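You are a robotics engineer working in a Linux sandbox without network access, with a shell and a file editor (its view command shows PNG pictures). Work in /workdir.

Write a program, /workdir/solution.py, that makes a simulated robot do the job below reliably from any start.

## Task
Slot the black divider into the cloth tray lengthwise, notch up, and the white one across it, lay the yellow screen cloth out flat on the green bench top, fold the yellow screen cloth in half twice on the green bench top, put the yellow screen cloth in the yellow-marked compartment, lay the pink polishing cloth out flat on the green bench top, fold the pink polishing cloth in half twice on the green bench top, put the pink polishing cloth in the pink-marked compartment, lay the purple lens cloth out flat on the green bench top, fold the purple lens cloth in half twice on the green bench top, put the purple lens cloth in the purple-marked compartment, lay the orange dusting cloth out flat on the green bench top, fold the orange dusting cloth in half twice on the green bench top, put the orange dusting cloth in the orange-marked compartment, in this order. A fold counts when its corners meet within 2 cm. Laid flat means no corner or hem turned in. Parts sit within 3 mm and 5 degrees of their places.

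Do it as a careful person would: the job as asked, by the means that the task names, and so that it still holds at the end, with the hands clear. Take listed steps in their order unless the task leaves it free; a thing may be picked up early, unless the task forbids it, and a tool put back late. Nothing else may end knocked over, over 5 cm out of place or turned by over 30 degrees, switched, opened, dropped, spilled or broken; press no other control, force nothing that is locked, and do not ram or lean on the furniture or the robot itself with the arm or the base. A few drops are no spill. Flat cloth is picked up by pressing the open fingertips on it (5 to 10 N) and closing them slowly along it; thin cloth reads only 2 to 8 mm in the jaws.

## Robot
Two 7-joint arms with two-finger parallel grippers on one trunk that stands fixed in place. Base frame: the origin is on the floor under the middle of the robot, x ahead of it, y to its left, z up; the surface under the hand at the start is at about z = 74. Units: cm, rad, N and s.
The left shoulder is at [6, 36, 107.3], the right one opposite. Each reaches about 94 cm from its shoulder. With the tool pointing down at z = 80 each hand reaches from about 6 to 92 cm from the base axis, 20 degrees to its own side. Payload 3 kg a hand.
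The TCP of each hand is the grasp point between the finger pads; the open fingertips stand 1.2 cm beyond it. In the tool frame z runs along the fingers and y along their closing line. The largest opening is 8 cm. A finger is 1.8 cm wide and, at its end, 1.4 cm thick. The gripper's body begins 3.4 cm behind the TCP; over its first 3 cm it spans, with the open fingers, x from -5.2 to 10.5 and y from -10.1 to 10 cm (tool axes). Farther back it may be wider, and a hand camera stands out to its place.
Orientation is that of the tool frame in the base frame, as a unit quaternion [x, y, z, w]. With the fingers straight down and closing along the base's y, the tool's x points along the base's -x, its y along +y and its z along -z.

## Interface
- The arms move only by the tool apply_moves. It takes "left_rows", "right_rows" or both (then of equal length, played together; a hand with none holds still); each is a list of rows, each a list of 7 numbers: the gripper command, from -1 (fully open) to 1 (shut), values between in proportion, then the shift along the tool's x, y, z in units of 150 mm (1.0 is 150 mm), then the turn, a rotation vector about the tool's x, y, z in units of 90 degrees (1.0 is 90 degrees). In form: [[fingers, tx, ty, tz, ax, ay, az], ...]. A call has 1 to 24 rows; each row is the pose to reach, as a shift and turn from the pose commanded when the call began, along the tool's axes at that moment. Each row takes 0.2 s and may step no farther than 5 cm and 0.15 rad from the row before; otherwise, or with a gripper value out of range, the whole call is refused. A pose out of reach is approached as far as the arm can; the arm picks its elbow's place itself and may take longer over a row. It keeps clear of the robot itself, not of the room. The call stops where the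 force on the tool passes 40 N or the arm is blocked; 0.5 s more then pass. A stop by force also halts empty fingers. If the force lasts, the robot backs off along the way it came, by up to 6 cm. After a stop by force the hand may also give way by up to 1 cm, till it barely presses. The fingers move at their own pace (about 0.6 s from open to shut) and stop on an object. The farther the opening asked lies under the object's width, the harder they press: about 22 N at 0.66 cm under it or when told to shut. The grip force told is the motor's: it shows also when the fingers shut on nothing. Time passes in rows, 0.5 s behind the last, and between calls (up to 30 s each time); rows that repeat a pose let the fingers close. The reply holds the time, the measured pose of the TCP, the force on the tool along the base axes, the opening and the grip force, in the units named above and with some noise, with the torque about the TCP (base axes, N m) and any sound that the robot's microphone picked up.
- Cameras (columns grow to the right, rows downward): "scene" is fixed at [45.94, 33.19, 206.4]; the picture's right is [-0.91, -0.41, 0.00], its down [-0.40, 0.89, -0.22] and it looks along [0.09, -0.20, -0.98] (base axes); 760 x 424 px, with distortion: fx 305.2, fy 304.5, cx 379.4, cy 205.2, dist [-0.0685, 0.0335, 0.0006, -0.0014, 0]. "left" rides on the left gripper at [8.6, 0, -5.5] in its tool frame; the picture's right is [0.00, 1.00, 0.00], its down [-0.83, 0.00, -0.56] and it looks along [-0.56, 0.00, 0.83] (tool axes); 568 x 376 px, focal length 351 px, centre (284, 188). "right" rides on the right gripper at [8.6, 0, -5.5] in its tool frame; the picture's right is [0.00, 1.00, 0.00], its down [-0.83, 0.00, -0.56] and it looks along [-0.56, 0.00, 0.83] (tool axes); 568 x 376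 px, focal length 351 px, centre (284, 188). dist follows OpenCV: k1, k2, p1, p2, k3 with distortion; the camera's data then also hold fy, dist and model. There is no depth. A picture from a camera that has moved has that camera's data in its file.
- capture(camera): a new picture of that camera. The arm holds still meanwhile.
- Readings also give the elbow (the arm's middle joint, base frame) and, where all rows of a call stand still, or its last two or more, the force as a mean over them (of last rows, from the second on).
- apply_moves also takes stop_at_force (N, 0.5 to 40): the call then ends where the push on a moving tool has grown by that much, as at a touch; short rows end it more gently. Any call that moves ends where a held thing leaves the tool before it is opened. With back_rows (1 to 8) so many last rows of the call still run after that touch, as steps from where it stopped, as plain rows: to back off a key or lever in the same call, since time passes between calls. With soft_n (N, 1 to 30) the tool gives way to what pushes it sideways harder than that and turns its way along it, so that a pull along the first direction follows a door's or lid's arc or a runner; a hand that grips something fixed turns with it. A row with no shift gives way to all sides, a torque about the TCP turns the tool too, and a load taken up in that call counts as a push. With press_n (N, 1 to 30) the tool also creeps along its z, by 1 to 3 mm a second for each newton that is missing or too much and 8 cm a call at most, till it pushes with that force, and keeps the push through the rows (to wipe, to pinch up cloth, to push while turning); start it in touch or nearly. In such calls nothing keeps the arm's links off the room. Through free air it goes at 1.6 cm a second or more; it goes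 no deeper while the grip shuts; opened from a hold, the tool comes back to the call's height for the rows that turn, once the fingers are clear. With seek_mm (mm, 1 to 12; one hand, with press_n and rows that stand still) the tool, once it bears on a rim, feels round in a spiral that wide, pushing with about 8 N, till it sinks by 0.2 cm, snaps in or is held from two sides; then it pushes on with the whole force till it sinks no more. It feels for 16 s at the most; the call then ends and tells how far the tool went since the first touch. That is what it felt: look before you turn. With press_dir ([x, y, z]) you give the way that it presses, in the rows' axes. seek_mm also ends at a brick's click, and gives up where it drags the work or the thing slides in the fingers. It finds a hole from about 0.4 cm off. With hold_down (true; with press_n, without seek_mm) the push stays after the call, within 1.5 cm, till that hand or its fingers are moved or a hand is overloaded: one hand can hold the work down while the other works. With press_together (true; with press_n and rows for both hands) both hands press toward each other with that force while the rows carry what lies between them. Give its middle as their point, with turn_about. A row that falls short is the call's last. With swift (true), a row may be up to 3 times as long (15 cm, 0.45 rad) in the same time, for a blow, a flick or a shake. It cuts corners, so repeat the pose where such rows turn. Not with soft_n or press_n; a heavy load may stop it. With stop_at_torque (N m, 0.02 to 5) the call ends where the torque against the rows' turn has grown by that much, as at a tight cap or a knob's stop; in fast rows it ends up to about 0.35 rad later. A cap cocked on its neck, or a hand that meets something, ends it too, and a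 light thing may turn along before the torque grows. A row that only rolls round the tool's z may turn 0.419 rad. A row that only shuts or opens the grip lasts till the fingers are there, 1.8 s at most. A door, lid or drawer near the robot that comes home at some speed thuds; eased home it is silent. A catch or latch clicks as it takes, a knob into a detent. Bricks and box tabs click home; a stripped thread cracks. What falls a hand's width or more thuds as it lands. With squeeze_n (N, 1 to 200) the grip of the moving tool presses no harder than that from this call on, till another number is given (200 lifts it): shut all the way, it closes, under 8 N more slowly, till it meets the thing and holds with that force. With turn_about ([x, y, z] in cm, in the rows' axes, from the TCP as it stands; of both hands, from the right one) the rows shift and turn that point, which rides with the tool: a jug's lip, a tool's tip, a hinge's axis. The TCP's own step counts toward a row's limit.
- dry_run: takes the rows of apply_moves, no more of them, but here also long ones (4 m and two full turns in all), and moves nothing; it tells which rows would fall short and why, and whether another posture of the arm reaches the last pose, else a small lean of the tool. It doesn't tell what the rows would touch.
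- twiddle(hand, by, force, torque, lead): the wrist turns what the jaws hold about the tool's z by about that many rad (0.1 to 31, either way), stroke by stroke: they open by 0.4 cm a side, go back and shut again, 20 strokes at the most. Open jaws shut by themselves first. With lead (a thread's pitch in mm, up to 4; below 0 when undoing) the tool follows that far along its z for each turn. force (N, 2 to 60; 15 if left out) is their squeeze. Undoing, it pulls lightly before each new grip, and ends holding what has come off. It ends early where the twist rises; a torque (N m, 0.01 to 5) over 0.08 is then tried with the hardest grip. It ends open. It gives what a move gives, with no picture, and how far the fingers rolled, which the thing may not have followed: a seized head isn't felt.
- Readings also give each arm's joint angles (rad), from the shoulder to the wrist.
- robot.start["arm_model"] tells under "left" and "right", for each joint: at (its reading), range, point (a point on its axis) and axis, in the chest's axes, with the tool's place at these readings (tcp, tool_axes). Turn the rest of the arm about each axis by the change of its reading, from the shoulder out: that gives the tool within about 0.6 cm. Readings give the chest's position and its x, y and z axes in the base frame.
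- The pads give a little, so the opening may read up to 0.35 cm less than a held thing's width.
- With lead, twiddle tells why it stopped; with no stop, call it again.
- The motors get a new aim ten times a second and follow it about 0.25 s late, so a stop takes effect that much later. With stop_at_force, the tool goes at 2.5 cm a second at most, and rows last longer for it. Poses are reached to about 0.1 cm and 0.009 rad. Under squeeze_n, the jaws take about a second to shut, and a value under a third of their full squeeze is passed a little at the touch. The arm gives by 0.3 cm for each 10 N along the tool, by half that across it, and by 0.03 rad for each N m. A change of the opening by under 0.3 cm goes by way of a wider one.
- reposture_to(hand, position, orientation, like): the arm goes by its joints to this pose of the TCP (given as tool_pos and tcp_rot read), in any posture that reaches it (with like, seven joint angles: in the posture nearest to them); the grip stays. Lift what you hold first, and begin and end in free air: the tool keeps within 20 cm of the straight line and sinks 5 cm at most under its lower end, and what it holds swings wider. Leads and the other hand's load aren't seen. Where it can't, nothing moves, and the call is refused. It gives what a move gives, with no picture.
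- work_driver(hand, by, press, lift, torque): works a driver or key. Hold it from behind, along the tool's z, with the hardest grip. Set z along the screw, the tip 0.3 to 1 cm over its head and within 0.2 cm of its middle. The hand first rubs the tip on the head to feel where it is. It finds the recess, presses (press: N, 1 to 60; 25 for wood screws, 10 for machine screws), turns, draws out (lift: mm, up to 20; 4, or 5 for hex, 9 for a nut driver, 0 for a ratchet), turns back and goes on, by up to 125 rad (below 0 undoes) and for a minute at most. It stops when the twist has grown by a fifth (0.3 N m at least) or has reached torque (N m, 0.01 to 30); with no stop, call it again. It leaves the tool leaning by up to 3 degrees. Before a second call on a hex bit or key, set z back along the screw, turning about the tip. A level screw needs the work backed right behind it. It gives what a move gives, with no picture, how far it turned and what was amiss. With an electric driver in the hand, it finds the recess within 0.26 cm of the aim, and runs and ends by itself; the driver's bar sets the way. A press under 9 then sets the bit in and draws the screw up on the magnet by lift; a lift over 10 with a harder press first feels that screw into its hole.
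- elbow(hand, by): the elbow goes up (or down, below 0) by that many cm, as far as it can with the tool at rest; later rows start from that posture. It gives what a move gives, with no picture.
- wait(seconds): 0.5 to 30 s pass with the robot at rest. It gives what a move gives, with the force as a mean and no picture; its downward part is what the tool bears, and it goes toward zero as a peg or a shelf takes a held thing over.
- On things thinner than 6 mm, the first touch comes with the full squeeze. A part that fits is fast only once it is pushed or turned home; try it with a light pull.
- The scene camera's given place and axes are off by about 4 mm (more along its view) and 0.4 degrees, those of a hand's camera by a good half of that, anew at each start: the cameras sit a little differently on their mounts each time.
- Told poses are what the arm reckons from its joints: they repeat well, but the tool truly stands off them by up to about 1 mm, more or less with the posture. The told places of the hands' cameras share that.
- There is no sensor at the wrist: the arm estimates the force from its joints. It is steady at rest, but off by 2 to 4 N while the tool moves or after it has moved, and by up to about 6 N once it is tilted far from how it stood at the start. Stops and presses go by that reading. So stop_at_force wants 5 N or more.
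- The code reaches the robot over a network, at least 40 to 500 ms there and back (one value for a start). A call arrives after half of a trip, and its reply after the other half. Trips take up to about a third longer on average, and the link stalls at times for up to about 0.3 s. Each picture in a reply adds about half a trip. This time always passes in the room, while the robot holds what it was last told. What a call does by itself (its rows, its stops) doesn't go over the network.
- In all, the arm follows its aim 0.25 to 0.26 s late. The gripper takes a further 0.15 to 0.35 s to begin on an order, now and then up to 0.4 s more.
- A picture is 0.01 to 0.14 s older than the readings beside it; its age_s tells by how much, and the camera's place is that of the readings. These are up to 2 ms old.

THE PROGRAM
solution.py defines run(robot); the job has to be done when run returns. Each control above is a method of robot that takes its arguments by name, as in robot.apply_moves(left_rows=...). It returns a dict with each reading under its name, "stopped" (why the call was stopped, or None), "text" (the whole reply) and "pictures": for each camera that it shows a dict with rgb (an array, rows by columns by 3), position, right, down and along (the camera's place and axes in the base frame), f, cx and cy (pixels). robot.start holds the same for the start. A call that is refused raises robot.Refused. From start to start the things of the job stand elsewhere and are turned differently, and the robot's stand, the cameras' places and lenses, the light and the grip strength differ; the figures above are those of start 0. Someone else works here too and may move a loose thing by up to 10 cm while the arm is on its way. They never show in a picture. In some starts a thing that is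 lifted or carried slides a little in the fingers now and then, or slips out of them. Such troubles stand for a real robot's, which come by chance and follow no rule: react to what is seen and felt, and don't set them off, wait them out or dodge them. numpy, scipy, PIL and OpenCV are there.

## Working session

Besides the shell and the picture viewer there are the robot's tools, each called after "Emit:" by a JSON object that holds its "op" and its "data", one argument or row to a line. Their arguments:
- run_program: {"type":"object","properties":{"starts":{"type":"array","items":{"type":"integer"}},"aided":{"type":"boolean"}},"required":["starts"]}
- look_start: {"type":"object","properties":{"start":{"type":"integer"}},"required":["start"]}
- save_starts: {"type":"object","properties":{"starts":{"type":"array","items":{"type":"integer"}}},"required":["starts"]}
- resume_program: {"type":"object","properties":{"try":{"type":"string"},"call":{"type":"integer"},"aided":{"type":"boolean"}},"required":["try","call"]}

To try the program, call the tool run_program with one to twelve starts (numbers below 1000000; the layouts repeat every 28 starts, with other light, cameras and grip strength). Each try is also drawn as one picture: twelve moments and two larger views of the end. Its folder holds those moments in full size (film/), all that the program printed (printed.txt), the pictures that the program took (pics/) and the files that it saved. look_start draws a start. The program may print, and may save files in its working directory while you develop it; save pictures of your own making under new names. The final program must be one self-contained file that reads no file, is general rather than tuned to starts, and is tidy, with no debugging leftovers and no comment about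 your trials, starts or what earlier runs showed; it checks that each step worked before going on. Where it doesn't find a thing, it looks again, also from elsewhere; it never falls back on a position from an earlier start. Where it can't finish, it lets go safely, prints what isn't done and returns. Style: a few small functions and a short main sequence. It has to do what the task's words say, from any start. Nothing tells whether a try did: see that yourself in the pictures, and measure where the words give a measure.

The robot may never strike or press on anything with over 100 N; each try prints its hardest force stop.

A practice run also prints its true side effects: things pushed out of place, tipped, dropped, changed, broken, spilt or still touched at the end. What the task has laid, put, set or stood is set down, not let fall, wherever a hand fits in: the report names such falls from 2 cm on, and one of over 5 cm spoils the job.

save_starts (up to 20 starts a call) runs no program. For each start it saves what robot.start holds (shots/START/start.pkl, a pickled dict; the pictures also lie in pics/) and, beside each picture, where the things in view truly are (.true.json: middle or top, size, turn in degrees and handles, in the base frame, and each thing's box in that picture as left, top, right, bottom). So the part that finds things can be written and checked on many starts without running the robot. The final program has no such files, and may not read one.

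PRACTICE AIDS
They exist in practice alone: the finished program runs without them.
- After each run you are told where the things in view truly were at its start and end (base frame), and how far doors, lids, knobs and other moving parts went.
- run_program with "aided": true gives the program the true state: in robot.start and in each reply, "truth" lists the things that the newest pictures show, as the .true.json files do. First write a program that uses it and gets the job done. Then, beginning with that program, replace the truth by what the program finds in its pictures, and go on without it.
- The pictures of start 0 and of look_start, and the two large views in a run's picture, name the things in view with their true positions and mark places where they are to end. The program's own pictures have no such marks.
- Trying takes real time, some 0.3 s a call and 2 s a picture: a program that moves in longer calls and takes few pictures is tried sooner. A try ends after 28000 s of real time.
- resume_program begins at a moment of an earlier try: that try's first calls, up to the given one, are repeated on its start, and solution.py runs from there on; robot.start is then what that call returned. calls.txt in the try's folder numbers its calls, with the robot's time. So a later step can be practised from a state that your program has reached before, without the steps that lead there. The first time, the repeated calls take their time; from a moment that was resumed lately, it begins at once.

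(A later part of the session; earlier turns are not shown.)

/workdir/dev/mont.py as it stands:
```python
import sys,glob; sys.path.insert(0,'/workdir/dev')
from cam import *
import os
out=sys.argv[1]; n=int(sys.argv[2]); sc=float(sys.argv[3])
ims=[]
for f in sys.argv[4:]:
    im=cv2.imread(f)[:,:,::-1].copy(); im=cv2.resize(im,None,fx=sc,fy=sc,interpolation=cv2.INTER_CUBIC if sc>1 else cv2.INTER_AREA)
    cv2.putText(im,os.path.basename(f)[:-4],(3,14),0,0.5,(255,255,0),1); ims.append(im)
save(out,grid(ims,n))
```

View /workdir/view/a.png

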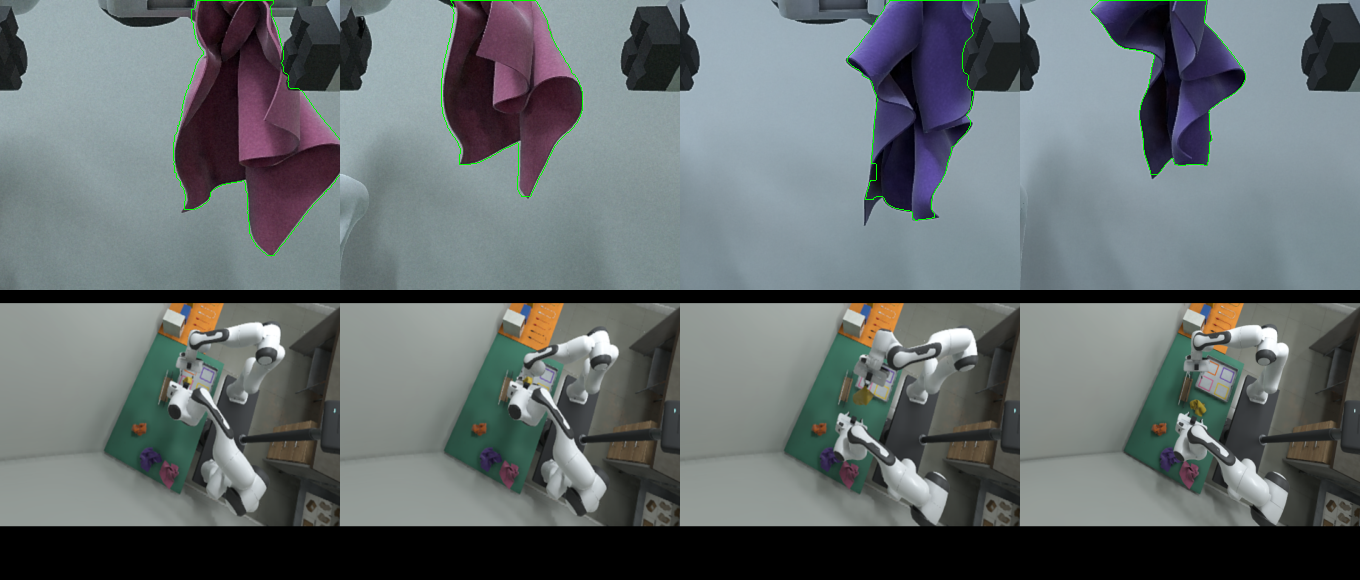

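```bash
cd /workdir; ls; ls dev runs; wc -l dev/*.py
```

```text
dev
pics
runs
shots
solution.py
start0
view
dev:
base0.py
cam.py
cl0.py
cl1.py
e1.py
e2.py
e3.py
e4.py
kin.py
mont.py
showhang.py
showrec.py
vis0.py

runs:
003_start0
004_start0
005_start0
006_start0
006_start1
006_start3
006_start6
007_start0
007_start12
007_start17
008_start0
008_start1
008_start12
008_start17
009_start0
009_start1
009_start12
009_start17
010_start0
010_start12
010_start17
   62 dev/base0.py
   23 dev/cam.py
   86 dev/cl0.py
   66 dev/cl1.py
   14 dev/e1.py
   27 dev/e2.py
   28 dev/e3.py
   25 dev/e4.py
   31 dev/kin.py
    9 dev/mont.py
   12 dev/showhang.py
   12 dev/showrec.py
   52 dev/vis0.py
  447 total
```

```bash
cd /workdir; cat dev/base0.py dev/vis0.py dev/cl0.py dev/cl1.py dev/e4.py
```

```text
import time, pickle
import cv2
import numpy as np
from scipy.spatial.transform import Rotation as Rot, Slerp

DOWN = np.diag([-1.0, 1.0, -1.0])

def tool(yaw=0.0, pitch=0.0, roll=0.0):
    """Degrees. pitch>0: fingers point forward (away from the camera side)."""
    return Rot.from_euler('ZYX', [yaw, -pitch, roll], degrees=True).as_matrix() @ DOWN

class Rig:
    def __init__(s, robot):
        s.robot = robot; s.last = robot.start
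        s.gap = {h: (8.0 if s.last[h+'_width']>7.5 else (0 if s.last[h+'_grasp_force']>3 else s.last[h+'_width'])) for h in ('left','right')}
    def pos(s, h): return np.array(s.last[h+'_tool_pos'], float)
    def rot(s, h): return Rot.from_quat(s.last[h+'_tcp_rot']).as_matrix()
    def force(s,h): return np.array(s.last[h+'_force'])
    def width(s,h): return s.last[h+'_width']
    def play(s, tracks, **kw):
        n = len(next(iter(tracks.values())))
        for i in range(0, n, 24):
            args = {}
            for h, tr in tracks.items():
                p0, R0 = s.pos(h), s.rot(h)
                args[h+'_rows'] = [[float(1-g/4.0), *map(float, R0.T@(p-p0)/15), *map(float, Rot.from_matrix(R0.T@R).as_rotvec()/(np.pi/2))] for p,R,g in tr[i:i+24]]
                s.gap[h] = tr[i:i+24][-1][2]
            s.last = s.robot.apply_moves(**args, **kw)
            if s.last['stopped']: 
                break
        return s.last
    def move(s, step=4.8, turn=0.14, hold=0, **goals):
        kw = {k: goals.pop(k) for k in list(goals) if k not in ('left','right')}
        goals = {h: (g if isinstance(g, list) else [g]) for h,g in goals.items()}
        cur = {h: (s.pos(h), s.rot(h), s.gap[h]) for h in goals}
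        tracks = {h: [] for h in goals}
        for k in range(len(next(iter(goals.values())))):
            nxt = {}
            for h in goals:
                g = tuple(goals[h][k]) + (None,)*3
                nxt[h] = tuple(c if v is None else np.asarray(v,float) for v,c in zip(g, cur[h]))
            rv = {h: Rot.from_matrix(nxt[h][1]@cur[h][1].T).as_rotvec() for h in goals}
            n = int(max(1, *[np.ceil(max(np.linalg.norm(nxt[h][0]-cur[h][0])/step, np.linalg.norm(rv[h])/turn)) for h in goals]))
            for h in goals:
                for a in np.arange(1,n+1)/n:
                    tracks[h].append((cur[h][0]+a*(nxt[h][0]-cur[h][0]), Rot.from_rotvec(a*rv[h]).as_matrix()@cur[h][1], float(cur[h][2]+a*(nxt[h][2]-cur[h][2]))))
            cur = nxt
        for h in goals: tracks[h] += [tracks[h][-1]]*hold
        return s.play(tracks, **kw)
    def look(s, cam):
        rep = s.robot.capture(camera=cam)
        s.seen = rep.get('truth', [])
        return rep['pictures'][cam]
    def truth(s, key):
        return [t for t in s.seen if key in t['name']]
    def tc(s,key):
        for t in s.last.get('truth',[]):
            if key in t['name'] and 'own_corners' in t: return t
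def say(r,tag,key,h='left'):
    t=r.tc(key)
    print(f"{tag} t={r.last['t']} real={time.time()-T0:.0f} pos={r.pos(h)} F={r.force(h)} w={r.width(h)}", (t['own_corners'],t['lies_open'],t['top_z']) if t else None)
T0=time.time()
BENCH_Z = 74.0
HUES = {'yellow': (36, 68), 'pink': (305, 358), 'purple': (235, 290), 'orange': (5, 33), 'green': (125, 195)}
def unit(v): 
    v=np.asarray(v,float); return v/np.linalg.norm(v,axis=-1,keepdims=True)
def heading(v): return np.degrees(np.arctan2(v[1],v[0]))
def wrap(a,span=360): return (a+span/2)%span-span/2
def dirn(a): return np.array([np.cos(np.radians(a)),np.sin(np.radians(a))])
def project(pic, P):
    P=np.asarray(P,float); d=P-np.array(pic['position'])
    x=d@np.array(pic['right']); y=d@np.array(pic['down']); z=d@np.array(pic['along'])
    z=np.maximum(z,1e-3); x=x/z; y=y/z
    if pic.get('dist') is not None:
        k1,k2,p1,p2,k3=pic['dist']; r2=x*x+y*y; k=1+k1*r2+k2*r2**2+k3*r2**3
        x,y=x*k+2*p1*x*y+p2*(r2+2*x*x), y*k+p1*(r2+2*y*y)+2*p2*x*y
    return np.stack([pic['f']*x+pic['cx']-0.5, pic.get('fy',pic['f'])*y+pic['cy']-0.5],-1)
def rays(pic, uv):
    K=np.array([[pic['f'],0,pic['cx']-0.5],[0,pic.get('fy',pic['f']),pic['cy']-0.5],[0,0,1]],float)
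    d=pic.get('dist'); d=np.zeros(5) if d is None else np.array(d,float)
    n=cv2.undistortPoints(np.asarray(uv,float).reshape(-1,1,2),K,d).reshape(-1,2)
    return n[:,:1]*np.array(pic['right'])+n[:,1:]*np.array(pic['down'])+np.array(pic['along'])
def on_plane(pic, uv, z):
    d=rays(pic,uv); o=np.array(pic['position'])
    return (o+d*((z-o[2])/np.minimum(d[:,2],-1e-3))[:,None])[:,:2]
def hue_mask(rgb,colour,sat=0.22):
    hsv=cv2.cvtColor(cv2.GaussianBlur(rgb,(0,0),1.0).astype(np.float32)/255,cv2.COLOR_RGB2HSV)
    lo,hi=HUES[colour]
    return (hsv[...,0]>lo)&(hsv[...,0]<hi)&(hsv[...,1]>sat)&(hsv[...,1]*hsv[...,2]>0.035)
def cloth_mask(pic,colour):
    rgb=pic['rgb']
    core=cv2.morphologyEx(hue_mask(rgb,colour).astype(np.uint8),cv2.MORPH_OPEN,np.ones((4,4),np.uint8))
    green=hue_mask(rgb,'green')
    if core.sum()<30 or green.sum()<30: return core
    mix=np.linalg.pinv(np.array([np.median(rgb[core>0],0),np.median(rgb[green],0)],float))
    ab=cv2.GaussianBlur(rgb.astype(np.float32),(0,0),0.6)@mix
    near=cv2.dilate(core,np.ones((7,7),np.uint8))>0
    m=near&(ab[...,0]>ab[...,1])&(ab[...,0]>0.12)
    return m.astype(np.uint8)
def outline(pic,colour,near=None,z=BENCH_Z+0.15):
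    cs,_=cv2.findContours(cloth_mask(pic,colour),cv2.RETR_EXTERNAL,cv2.CHAIN_APPROX_NONE)
    cs=[on_plane(pic,c[:,0],z).astype(np.float32) for c in cs if len(c)>30]
    if near is not None: cs=[c for c in cs if cv2.pointPolygonTest(c,tuple(map(float,near)),True)>-6]
    return max(cs,key=cv2.contourArea) if cs else None
def resample(c,step=0.1):
    c=np.vstack([c,c[:1]]); s=np.r_[0,np.cumsum(np.linalg.norm(np.diff(c,axis=0),axis=1))]
    t=np.arange(0,s[-1],step); return np.stack([np.interp(t,s,c[:,0]),np.interp(t,s,c[:,1])],1)
def corner_near(c,p,reach=2.5,arm=25):
    c=resample(c); a=unit(np.roll(c,arm,0)-c); b=unit(np.roll(c,-arm,0)-c)
    sc=(a*b).sum(1)-10*(np.linalg.norm(c-p,axis=1)>reach); i=np.argmax(sc)
    return c[i],unit(a[i]+b[i]),np.degrees(np.arccos(np.clip(a[i]@b[i],-1,1)))
def log(*a):
    with open('log.txt','a') as f: print(*a,file=f)
np.set_printoptions(precision=2,suppress=True,linewidth=200)
SH={'left':np.array([6,36.]),'right':np.array([6,-36.])}
def perp(v): return np.array([-v[1],v[0]])
def near_yaw(h,p,yaw,span=180):
    mid=heading(np.asarray(p)[:2]-SH[h])+(-45 if h=='left' else 45)
    return mid+wrap(yaw-mid,span)
def survey(r,W,col,tag=''):
    R=tool(-90,-28); cam=np.array([W[0],W[1]+3,120.])
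    r.move(left=(cam-R@[8.6,0,-5.5],R,8),right=([W[0]-3,W[1]-36,96],tool(80),8),hold=1)
    pic=r.look('left'); t=r.tc(col)
    REC.append(dict(pic=pic,truth=t,col=col,tag=tag,W=W)); pickle.dump(REC,open('rec.pkl','wb'))
    o=outline(pic,col)
    log(tag,col,'t',r.last['t'],'area %.0f'%cv2.contourArea(o),t and (t['lies_open'],t['top_z'],t['own_corners']))
    return o
REC=[]
def pinch(r,spots,g0=5,F=6,n=8,z=75.6):
    r.move(**{h:([*p,82],tool(y),g0) for h,(p,y) in spots.items()})
    r.move(**{h:([*p,z],tool(y),g0) for h,(p,y) in spots.items()},step=2.5,hold=1)
    t0=r.last['t']
    r.play({h:[(np.r_[p,z],tool(y),g) for g in [g0,g0,g0,*np.linspace(g0,0,n+1)[1:]]] for h,(p,y) in spots.items()},press_n=F)
    s=r.last['stopped']; w=[(r.width(h),float(r.pos(h)[2]),float(r.force(h)[2])) for h in spots]; dt=r.last['t']-t0
    if s: r.move(**{h:(None,None,0) for h in spots},hold=2)
    log('  pinch %.1f'%dt,w,(s or '')[:80])
def grips(r,col,hs):
    t=r.tc(col); out=[]
    for h in hs:
        d=(np.array(t['own_corners'])-r.pos(h))@r.rot(h) if t else np.zeros((1,3))
        out.append((r.width(h),d[np.argmin(np.linalg.norm(d,axis=1))]))
    log('  grips',out,(r.last['stopped'] or '')[:60])
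def lay_path(end,u,H,run):
    return [np.r_[end-u*run,75+H+1],np.r_[end-u*(run-7),75+H-4],np.r_[end-u*3.5,78],np.r_[end,76.0]]
def release(r,hs,u):
    r.move(**{h:[(None,None,2),(None,None,4),(None,None,4),(r.pos(h)+[*(u*1.5),1.5],),(r.pos(h)+[*(u*3),7],)] for h in hs},step=3)
def one_hand(r,W,col,p,n,L,g0=5,H=None,z=75.6):
    y=near_yaw('left',p,heading(n)+90)
    pinch(r,{'left':(p,y)},g0,z=z)
    H=H or L*1.35
    u=np.array([0,1.]); y2=near_yaw('left',W,y+wrap(heading(-u)-heading(n)),360)
    end=W+u*(H/2); path=lay_path(end,u,H,H+1)
    r.move(left=[([*p,80],),([*(p+(W-p)*0.2),path[0][2]-4],tool((y+y2)/2)),(path[0]+[0,0,3],tool(y2))],step=4,hold=2)
    grips(r,col,['left'])
    r.move(left=[(q,) for q in path],step=3)
    release(r,['left'],u)
def two_hands(r,W,col,a,b,n,L,g0=5):
    if (a-b)@unit([-0.15,1])<0: a,b=b,a
    y=near_yaw('left',a,heading(b-a),360); d=np.linalg.norm(a-b)
    pinch(r,{'left':(a,y),'right':(b,y+180)},g0)
    turn=-90-y; u=-np.round(dirn(heading(n)+turn)); m=(a+b)/2
    path=lay_path(W+u*(L/2-1),u,L-1,L+4)
    def both(c,yaw): 
        e=np.r_[dirn(yaw),0]*d/2
        return (c-e,tool(yaw)),(c+e,tool(yaw+180))
    def go(pts,**k): 
        l,rr=zip(*[both(np.array(c),w) for c,w in pts]); r.move(left=list(l),right=list(rr),**k)
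    top=path[0]+[0,0,2]; mid=np.r_[m+n*6,top[2]]
    go([(np.r_[m+n,80],y),(mid,y)]+[(mid+(top-mid)*k/4,y+turn*k/4) for k in (1,2,3,4)],step=4,hold=3)
    grips(r,col,['left','right'])
    go([(q,-90) for q in path],step=3)
    release(r,['left','right'],u)
def runs_from(o,c):
    """straight runs of the outline that start at corner c"""
    o=resample(o); tip,bis,ang=corner_near(o,c,1.5); i=np.argmin(np.linalg.norm(o-tip,axis=1)); out=[]
    for s in (1,-1):
        q=np.roll(o,-i,0)[::s][:320]; best=20
        for k in range(20,len(q),3):
            e=unit(q[k]-tip)
            if np.abs((q[:k]-tip)@perp(e)).max()>0.5+0.035*np.linalg.norm(q[k]-tip): break
            best=k
        e=unit(q[best]-tip); n=perp(e)*np.sign(perp(e)@bis)
        k=np.argmax((q[:best]-tip)@(e-1.5*n)); e=unit(q[k]-tip); n=perp(e)*np.sign(perp(e)@bis)
        out.append((np.linalg.norm(q[k]-tip),tip,e,n,ang))
    return out
def toss(r,col,to):
    c=np.array(r.tc(col)['centre'][:2])+[0,-1]
    pinch(r,{'left':(c,0 if col!='pink' else 80)},6,z=76.2)
    r.move(left=[([*c,98],),([*to,98],tool(0)),([*to,82],)]); r.move(left=[(None,None,8),(None,),([*to,98],)])
def flatten(r,W,col,L,A=0.3,g0=5,n_it=6):
    for it in range(n_it):
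        o=survey(r,W,col,f'it{it}'); t=r.tc(col)
        if t['lies_open']>0.96: return True
        cand=[]
        for c in np.array(t['own_corners'])[:,:2]:
            if abs(cv2.pointPolygonTest(o,tuple(map(float,c)),True))<1.0: cand+=[x for x in runs_from(o,c) if x[4]<120 and x[0]<L+1.5]
        l,tip,e,n,ang=max(cand,key=lambda x:x[0]-0.15*abs(x[4]-90))
        log('  run',round(l,1),tip,e,round(ang))
        if l>15: two_hands(r,W,col,tip+e*1.3+n*A,tip+e*(l-1.3)+n*A,n,L,g0)
        else: one_hand(r,W,col,tip+e*max(1.3,min(l-3,L/2))+n*A,n,L,g0,H=L*1.2)
OTHER={'left':'right','right':'left'}; SIDE={'left':1,'right':-1}
CAM=np.array([8.6,0,-5.5])
def inward(h,pitch,off=0): return tool(-SIDE[h]*(90+off),pitch)
def lowest(pics,col,axis,top):
    g=np.mgrid[-10:10:0.3,-10:10:0.3,-38:-7:0.3].reshape(3,-1).T+[*axis,top]
    for pic in pics:
        m=cloth_mask(pic,col); n,lab,st,_=cv2.connectedComponentsWithStats(m)
        if n<2: return None
        m=cv2.dilate((lab==1+np.argmax(st[1:,4])).astype(np.uint8),np.ones((9,9),np.uint8))
        uv=np.round(project(pic,g)).astype(int); ok=(uv>=0).all(1)&(uv<m.shape[::-1]).all(1)
        g,uv=g[ok],uv[ok]; g=g[m[uv[:,1],uv[:,0]]>0]
    if len(g)<20: return None
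    tip=g[np.argmin(g[:,2])]; tip=g[(np.linalg.norm(g-tip,axis=1)<1.2)&(g[:,2]<tip[2]+0.7)].mean(0)
    near=g[(np.abs(np.linalg.norm(g-tip,axis=1)-1.8)<0.3)]
    return tip,near.mean(0)
def jq(r,h): return np.array(r.last[h+'_joint angles'])
def take_lowest(r,holder,col,axis):
    h=OTHER[holder]; pics=[]; top=r.pos(holder)[2]; cs=[]
    z=100
    for off,dz in ((25,0),(-25,1),(0,-3)):
        if len(pics)==1:
            g=np.mgrid[-8:8:0.3,-38:-8:0.3].reshape(2,-1).T; P=np.r_[axis,top]+g[:,:1]*np.array(pics[0]['right'])+g[:,1:]*[0,0,1]
            uv=project(pics[0],P).astype(int); ok=(uv>=0).all(1)&(uv<[568,376]).all(1); m=cloth_mask(pics[0],col)
            z=P[ok][m[uv[ok,1],uv[ok,0]]>0][:,2].min()
        R=inward(h,62,12+off*0.45); cam=np.r_[axis-24*dirn(-SIDE[h]*(102+off)),z+dz]
        r.move(**{h:(cam-R@CAM,R,8)})
        if r.last['stopped'] or np.linalg.norm(r.pos(h)-cam+R@CAM)>0.5: log('  view',r.last['stopped'],r.pos(h)-cam+R@CAM,jq(r,h))
        pics.append(r.look(h)); c=np.array(r.tc(col)['own_corners']); cs.append(c[np.argmin(c[:,2])])
    tip,p=lowest(pics,col,axis,top)
    HANG.append(dict(pics=pics,truth=r.tc(col),col=col,axis=axis,top=top,tip=tip)); pickle.dump(HANG,open('hang.pkl','wb'))
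    log(' hang t',r.last['t'],'tip err',tip-cs[-1],'swing',np.ptp(cs,axis=0),'drop',np.sort(top-c[:,2]),'p-tip',p-tip)
    R=inward(h,90,12)
    r.move(**{h:[(p-5*R[:,2]-[0,0,3],R),(p-[0,0,2.5],),(p,)]},step=3,hold=1)
    e=r.pos(h)-p
    r.move(**{h:[(None,None,g) for g in (5,2,0)]},hold=1)
    log('  reach',e,jq(r,h)); grips(r,col,[h])
    return np.linalg.norm(r.pos(h)-r.pos(holder))
HANG=[]
def level(r,holder,d,mid,pitch=45):
    h=OTHER[holder]; g={h:[],holder:[]}; m0=(r.pos(h)+r.pos(holder))/2
    for k in (1,2,3):
        a=np.radians(30*k); v=np.array([0,SIDE[holder]*np.sin(a),np.cos(a)])*d/2; m=m0+(mid-m0)*k/3
        g[holder].append((m+v,inward(holder,pitch))); g[h].append((m-v,inward(h,90+(pitch-90)*k/3)))
    r.move(**g,step=4)
def diagonal(r,col,axis):
    holder='left'
    for k in range(5):
        h=OTHER[holder]
        d=take_lowest(r,holder,col,axis)
        if r.width(h)<0.08: 
            r.move(**{h:[(None,None,8),(r.pos(h)-[0,-SIDE[h]*8,3],)]}); continue
        log('  d',d)
        if k and d>28:
            level(r,holder,d-1,np.r_[axis,106]); return d
        level(r,holder,d-3,np.r_[axis,112])
        r.move(**{h:([axis[0],axis[1]+SIDE[h]*4,122],),holder:([axis[0],axis[1]+SIDE[holder]*7,122-d*0.5],inward(holder,55))},step=4)
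        r.move(**{holder:[(None,None,6),(None,),(None,),(r.pos(holder)+[0,SIDE[holder]*10,0],None,8)],h:[(None,),(None,),(None,),([*axis,126],)]},step=3)
def lay_triangle(r,W,d):
    y=-135; e=np.r_[dirn(y),0]*d/2; u=dirn(y+90)
    path=lay_path(W,u,17,21)
    path=[path[0]+[0,0,3]]+path
    r.move(left=(path[0]-e,tool(y,15)),right=(path[0]+e,tool(y+180,15)),step=3,hold=3)
    r.move(left=[(q-e,) for q in path],right=[(q+e,) for q in path],step=2.5)
    log('  laid',r.last['stopped'],r.force('left'),r.force('right'))
    r.move(**{h:[(None,None,2),(None,None,4),(None,None,4),(r.pos(h)-SIDE[h]*unit(e)*3+[0,0,1],),(r.pos(h)-SIDE[h]*unit(e)*4+[0,0,7],)] for h in SIDE},step=3)
    return u
def run(robot):
    r = Rig(robot)
    v={50.36:0,52.29:1,67.05:2,64.28:3}[robot.start['left_tool_pos'][0]]
    col=['yellow','pink','purple','orange'][v]
    W=np.array([47.,11]); L=24; axis=np.array([50.,0])
    T={c:r.tc(c) for c in ['yellow','pink','purple','orange']}
    r.move(right=([50,-58,104],tool(80,0)))
    if v<3: toss(r,'orange',[80,33])
    if v>0: toss(r,'yellow',[56,-26])
    c=np.array(T[col]['centre'][:2])+[0,-4]
    pinch(r,{'left':(c,-90)},8,z=76.2)
    r.move(left=[([*c,100],),([*axis,122],inward('left',45))],right=[([55,-30,100],tool(100)),([55,-25,105],tool(110,50))],step=4)
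    d=diagonal(r,col,axis)
    u=lay_triangle(r,W,d)
    for it in range(3):
        o=survey(r,W,col,'tri')
        if r.tc(col)['lies_open']>0.7: break
        tip=o[np.argmin(o@u)]; s=(W-tip)@u
        p=tip+u*[3.5,4,4.5,3.5][v]; y=near_yaw('left',W,heading(u)+[90,90,0,0][v])
        pinch(r,{'left':(p,y)},4,F=5)
        r.look('left')
        r.move(left=[([*(p+u*a),z],) for a,z in ((1.5,79),(8,85),(14,86),(21,83),(27,78),(30,76.2))],step=2.5)
        grips(r,col,['left'])
        release(r,['left'],u); u=-u
    else: survey(r,W,col,'end')
```

View /workdir/start0/pics/000_scene.png

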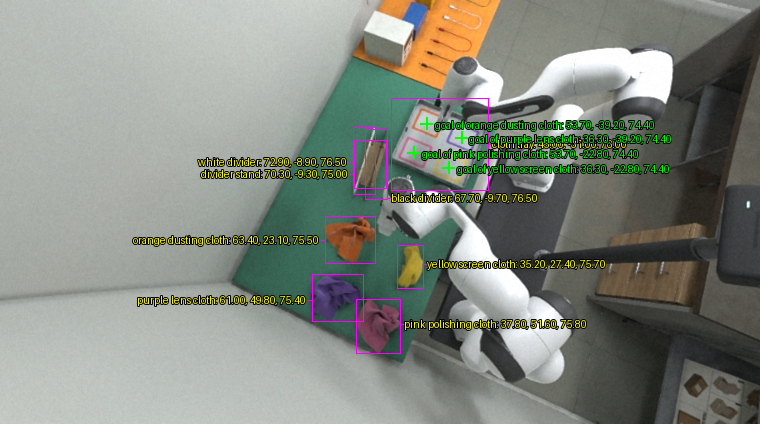

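```bash
cd /workdir; for d in runs/010_*; do echo == $d; head -12 $d/log.txt | cut -c1-220; done; ls runs/010_start0 runs/010_start0/film runs/010_start0/pics | head -70; head -40 runs/010_start0/calls.txt | cut -c1-200
```

```text
== runs/010_start0
  pinch 9.0 [(0.7, 75.51, 6.8)] 
  pinch 5.7 [(0.42, 75.39, 5.6)] 
 hang t 46.4 tip err [-5.61 -6.28  0.  ] swing [0.1 0.2 0.1] drop [-0.55  0.05 14.05 16.05] p-tip [0.22 0.05 0.79]
  reach [-0.23 -0.06  0.05] [ 0.37  0.16  0.01  2.27  1.7   1.46 -2.44]
  grips [(0.21, array([-1.15, -0.88, -1.63]))] 
  d 15.33397860961075
== runs/010_start12
  pinch 10.4 [(0.65, 75.45, 6.0)] 
  pinch 10.4 [(0.71, 76.01, 4.2)] 
  pinch 4.7 [(0.65, 75.54, 6.0)] 
 hang t 72.4 tip err [-0.33 -3.19  1.41] swing [0.1 0.2 0.1] drop [ 0.  10.3 14.8 18. ] p-tip [0.12 0.3  1.26]
  reach [-0.13 -0.02  0.09] [ 0.35  0.22 -0.07  2.2   1.63  1.54 -2.41]
  grips [(0.17, array([ 2.67, -0.11,  3.15]))] 
  d 15.44127585402191
== runs/010_start17
  pinch 8.3 [(0.76, 76.11, 6.3)] 
  pinch 4.5 [(0.4, 76.1, 5.9)] 
  pinch 5.6 [(0.36, 76.22, 7.4)] 
 hang t 59.1 tip err [ 3.27 -5.87  0.45] swing [0.3 0.2 0. ] drop [ 4.33  8.73 15.13 15.63] p-tip [0.04 0.43 1.02]
  reach [ 0.13 -0.07 -0.11] [ 0.45  0.16 -0.13  2.24  1.66  1.51 -2.41]
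  grips [(0.18, array([ 1.04,  0.02, -0.75]))] 
  d 14.317702329633748
runs/010_start0:
calls.txt
film
film.png
hang.pkl
log.txt
pics
printed.txt
solution.py

runs/010_start0/film:
00_0s.png
01_5s.png
02_16s.png
03_23s.png
04_28s.png
05_34s.png
06_34s.png
07_41s.png
08_46s.png
09_58s.png
10_66s.png
11_69s.png

runs/010_start0/pics:
000_left.json
000_left.png
000_right.json
000_right.png
000_scene.json
000_scene.png
018_right.json
018_right.png
020_right.json
020_right.png
023_right.json
023_right.png
032_right.json
032_right.png
1 2.9 s apply_moves
2 5.1 s apply_moves
3 6.9 s apply_moves
4 15.9 s apply_moves
5 19.8 s apply_moves
6 22.9 s apply_moves
7 26.5 s apply_moves
8 28.3 s apply_moves
9 34.0 s apply_moves
10 38.5 s apply_moves
11 41.0 s apply_moves
12 41.4 s capture
13 44.2 s apply_moves
14 44.6 s capture
15 46.4 s apply_moves
16 46.9 s capture
17 50.7 s apply_moves
18 57.9 s apply_moves
19 60.3 s apply_moves
20 61.9 s apply_moves
21 65.6 s apply_moves
22 67.8 s apply_moves
23 68.2 s capture
```

```bash
cd /workdir; cat runs/010_start0/printed.txt | cut -c1-300 | tail -20; python3 dev/mont.py view/a.png 2 1 runs/010_start0/film/09_58s.png runs/010_start0/film/10_66s.png; python3 -c "
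from PIL import Image; print(Image.open('/workdir/view/a.png').size)"
```

```text
Traceback (most recent call last):
  File "solution.py", line 279, in run
    d=diagonal(r,col,axis)
  File "solution.py", line 249, in diagonal
    d=take_lowest(r,holder,col,axis)
  File "solution.py", line 224, in take_lowest
    z=P[ok][m[uv[ok,1],uv[ok,0]]>0][:,2].min()
ValueError: zero-size array to reduction operation minimum which has no identity
(1280, 400)
```

View /workdir/view/a.png

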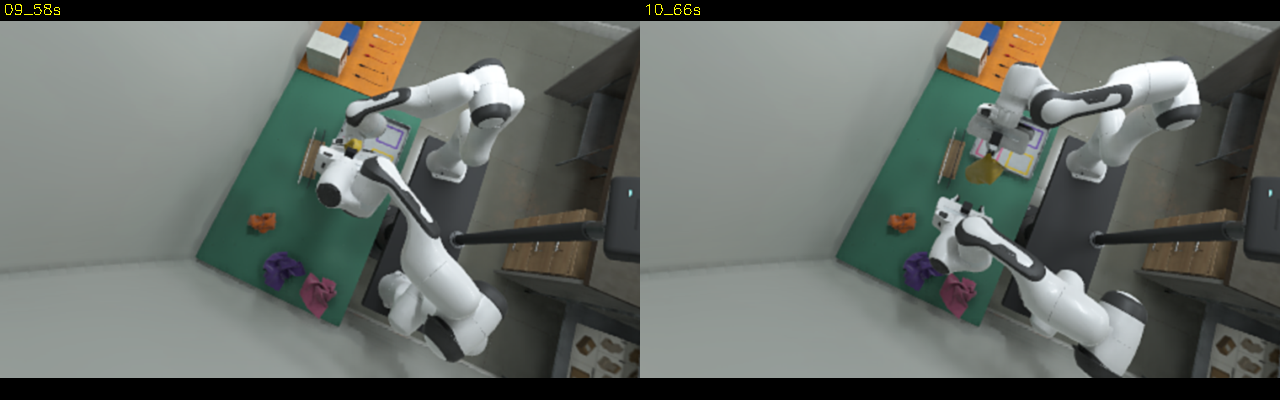

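```bash
cd /workdir; cat dev/showhang.py dev/kin.py dev/cam.py; python3 dev/showhang.py 3 runs/010_start0 runs/010_start12 runs/010_start17
```

```text
import sys,glob; sys.path.insert(0,'/workdir/dev')
from cam import *
ims=[]
for d in sys.argv[2:]:
    for e in pickle.load(open(d+'/hang.pkl','rb')):
        for p in e['pics']:
            im=p['rgb'].copy()
            if e['truth']:
                for u,v in project(p,e['truth']['own_corners']): cv2.circle(im,(int(u),int(v)),6,(255,255,255),2)
            if e['tip'] is not None: u,v=project(p,e['tip']); cv2.circle(im,(int(u),int(v)),4,(255,0,0),-1)
            ims.append(cv2.resize(im[::-1,::-1][:,110:-110],None,fx=.4,fy=.4,interpolation=cv2.INTER_AREA))
save('/workdir/view/b.png',grid(ims,int(sys.argv[1])))
import numpy as np, pickle
from scipy.spatial.transform import Rotation as Rot
M=pickle.load(open('/workdir/shots/0/start.pkl','rb'))['arm_model']
DOWN=np.diag([-1.,1,-1])
def tool(yaw=0.0, pitch=0.0, roll=0.0): return Rot.from_euler('ZYX', [yaw, -pitch, roll], degrees=True).as_matrix() @ DOWN
def fk(h,q):
    m=M[h]; R=np.eye(3); t=np.array([0,0,107.3]); P=[];A=[]
    for i in range(7):
        p=np.array(m['point'][i]); a=np.array(m['axis'][i]); a/=np.linalg.norm(a)
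        P.append(R@p+t); A.append(R@a)
        Q=Rot.from_rotvec(a*(q[i]-m['at'][i])).as_matrix(); t=t+R@(p-Q@p); R=R@Q
    return R@m['tcp']+t, R@np.array(m['tool_axes']).T, np.array(P), np.array(A)
def ik(h,q,p,R,it=30):
    q=np.array(q,float); lim=np.array(M[h]['range'])
    for _ in range(it):
        x,Q,P,A=fk(h,q); e=np.r_[(p-x)/100,Rot.from_matrix(R@Q.T).as_rotvec()*0.3]
        if np.abs(e).max()<2e-4: break
        J=np.vstack([np.cross(A,x-P).T/100,A.T*0.3])
        free=np.ones(7)
        for _ in range(3):
            Jf=J*free; dq=Jf.T@np.linalg.solve(Jf@Jf.T+1e-4*np.eye(6),e)
            bad=((q<=lim[:,0]+1e-6)&(dq<0))|((q>=lim[:,1]-1e-6)&(dq>0))
            if not bad.any(): break
            free[bad]=0
        q=np.clip(q+dq*min(1,0.2/np.abs(dq).max()),lim[:,0],lim[:,1])
    return q,np.abs(e).max()*100
def track(h,q,p,R):
    x,Q,_,_=fk(h,q); rv=Rot.from_matrix(R@Q.T).as_rotvec(); p=np.array(p,float)
    n=int(max(np.linalg.norm(p-x)/3,np.linalg.norm(rv)/0.1))+1
    for a in np.arange(1,n+1)/n: q,e=ik(h,q,x+a*(p-x),Rot.from_rotvec(a*rv).as_matrix()@Q)
    return q,e
import numpy as np, cv2, json, pickle
def project(pic, P):
    P=np.asarray(P,float); d=P-np.array(pic['position'])
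    x=d@np.array(pic['right']); y=d@np.array(pic['down']); z=d@np.array(pic['along'])
    z=np.maximum(z,1e-3); x=x/z; y=y/z
    if pic.get('dist') is not None:
        k1,k2,p1,p2,k3=pic['dist']; r2=x*x+y*y; k=1+k1*r2+k2*r2**2+k3*r2**3
        x,y=x*k+2*p1*x*y+p2*(r2+2*x*x), y*k+p1*(r2+2*y*y)+2*p2*x*y
    return np.stack([pic['f']*x+pic['cx'], pic.get('fy',pic['f'])*y+pic['cy']],-1)
def top(pic,x0,x1,y0,y1,res,z=74.0):
    # up = +x, left = +y
    xs=np.arange(x1,x0,-res); ys=np.arange(y1,y0,-res)
    X,Y=np.meshgrid(xs,ys,indexing='ij')
    uv=project(pic,np.stack([X,Y,np.full_like(X,z)],-1)).astype(np.float32)
    return cv2.remap(pic['rgb'],uv[...,0],uv[...,1],cv2.INTER_CUBIC)
def load(p):
    d=json.load(open(p.replace('.png','.json'))); d['rgb']=cv2.imread(p)[:,:,::-1].copy(); return d
def save(p,im): cv2.imwrite(p,np.ascontiguousarray(im[:,:,::-1]))
def grid(ims,n):
    h=max(i.shape[0] for i in ims); w=max(i.shape[1] for i in ims)
    ims=[cv2.copyMakeBorder(i,0,h-i.shape[0],0,w-i.shape[1],cv2.BORDER_CONSTANT) for i in ims]
    while len(ims)%n: ims.append(np.zeros_like(ims[0]))
    return np.vstack([np.hstack(ims[r:r+n]) for r in range(0,len(ims),n)])
```

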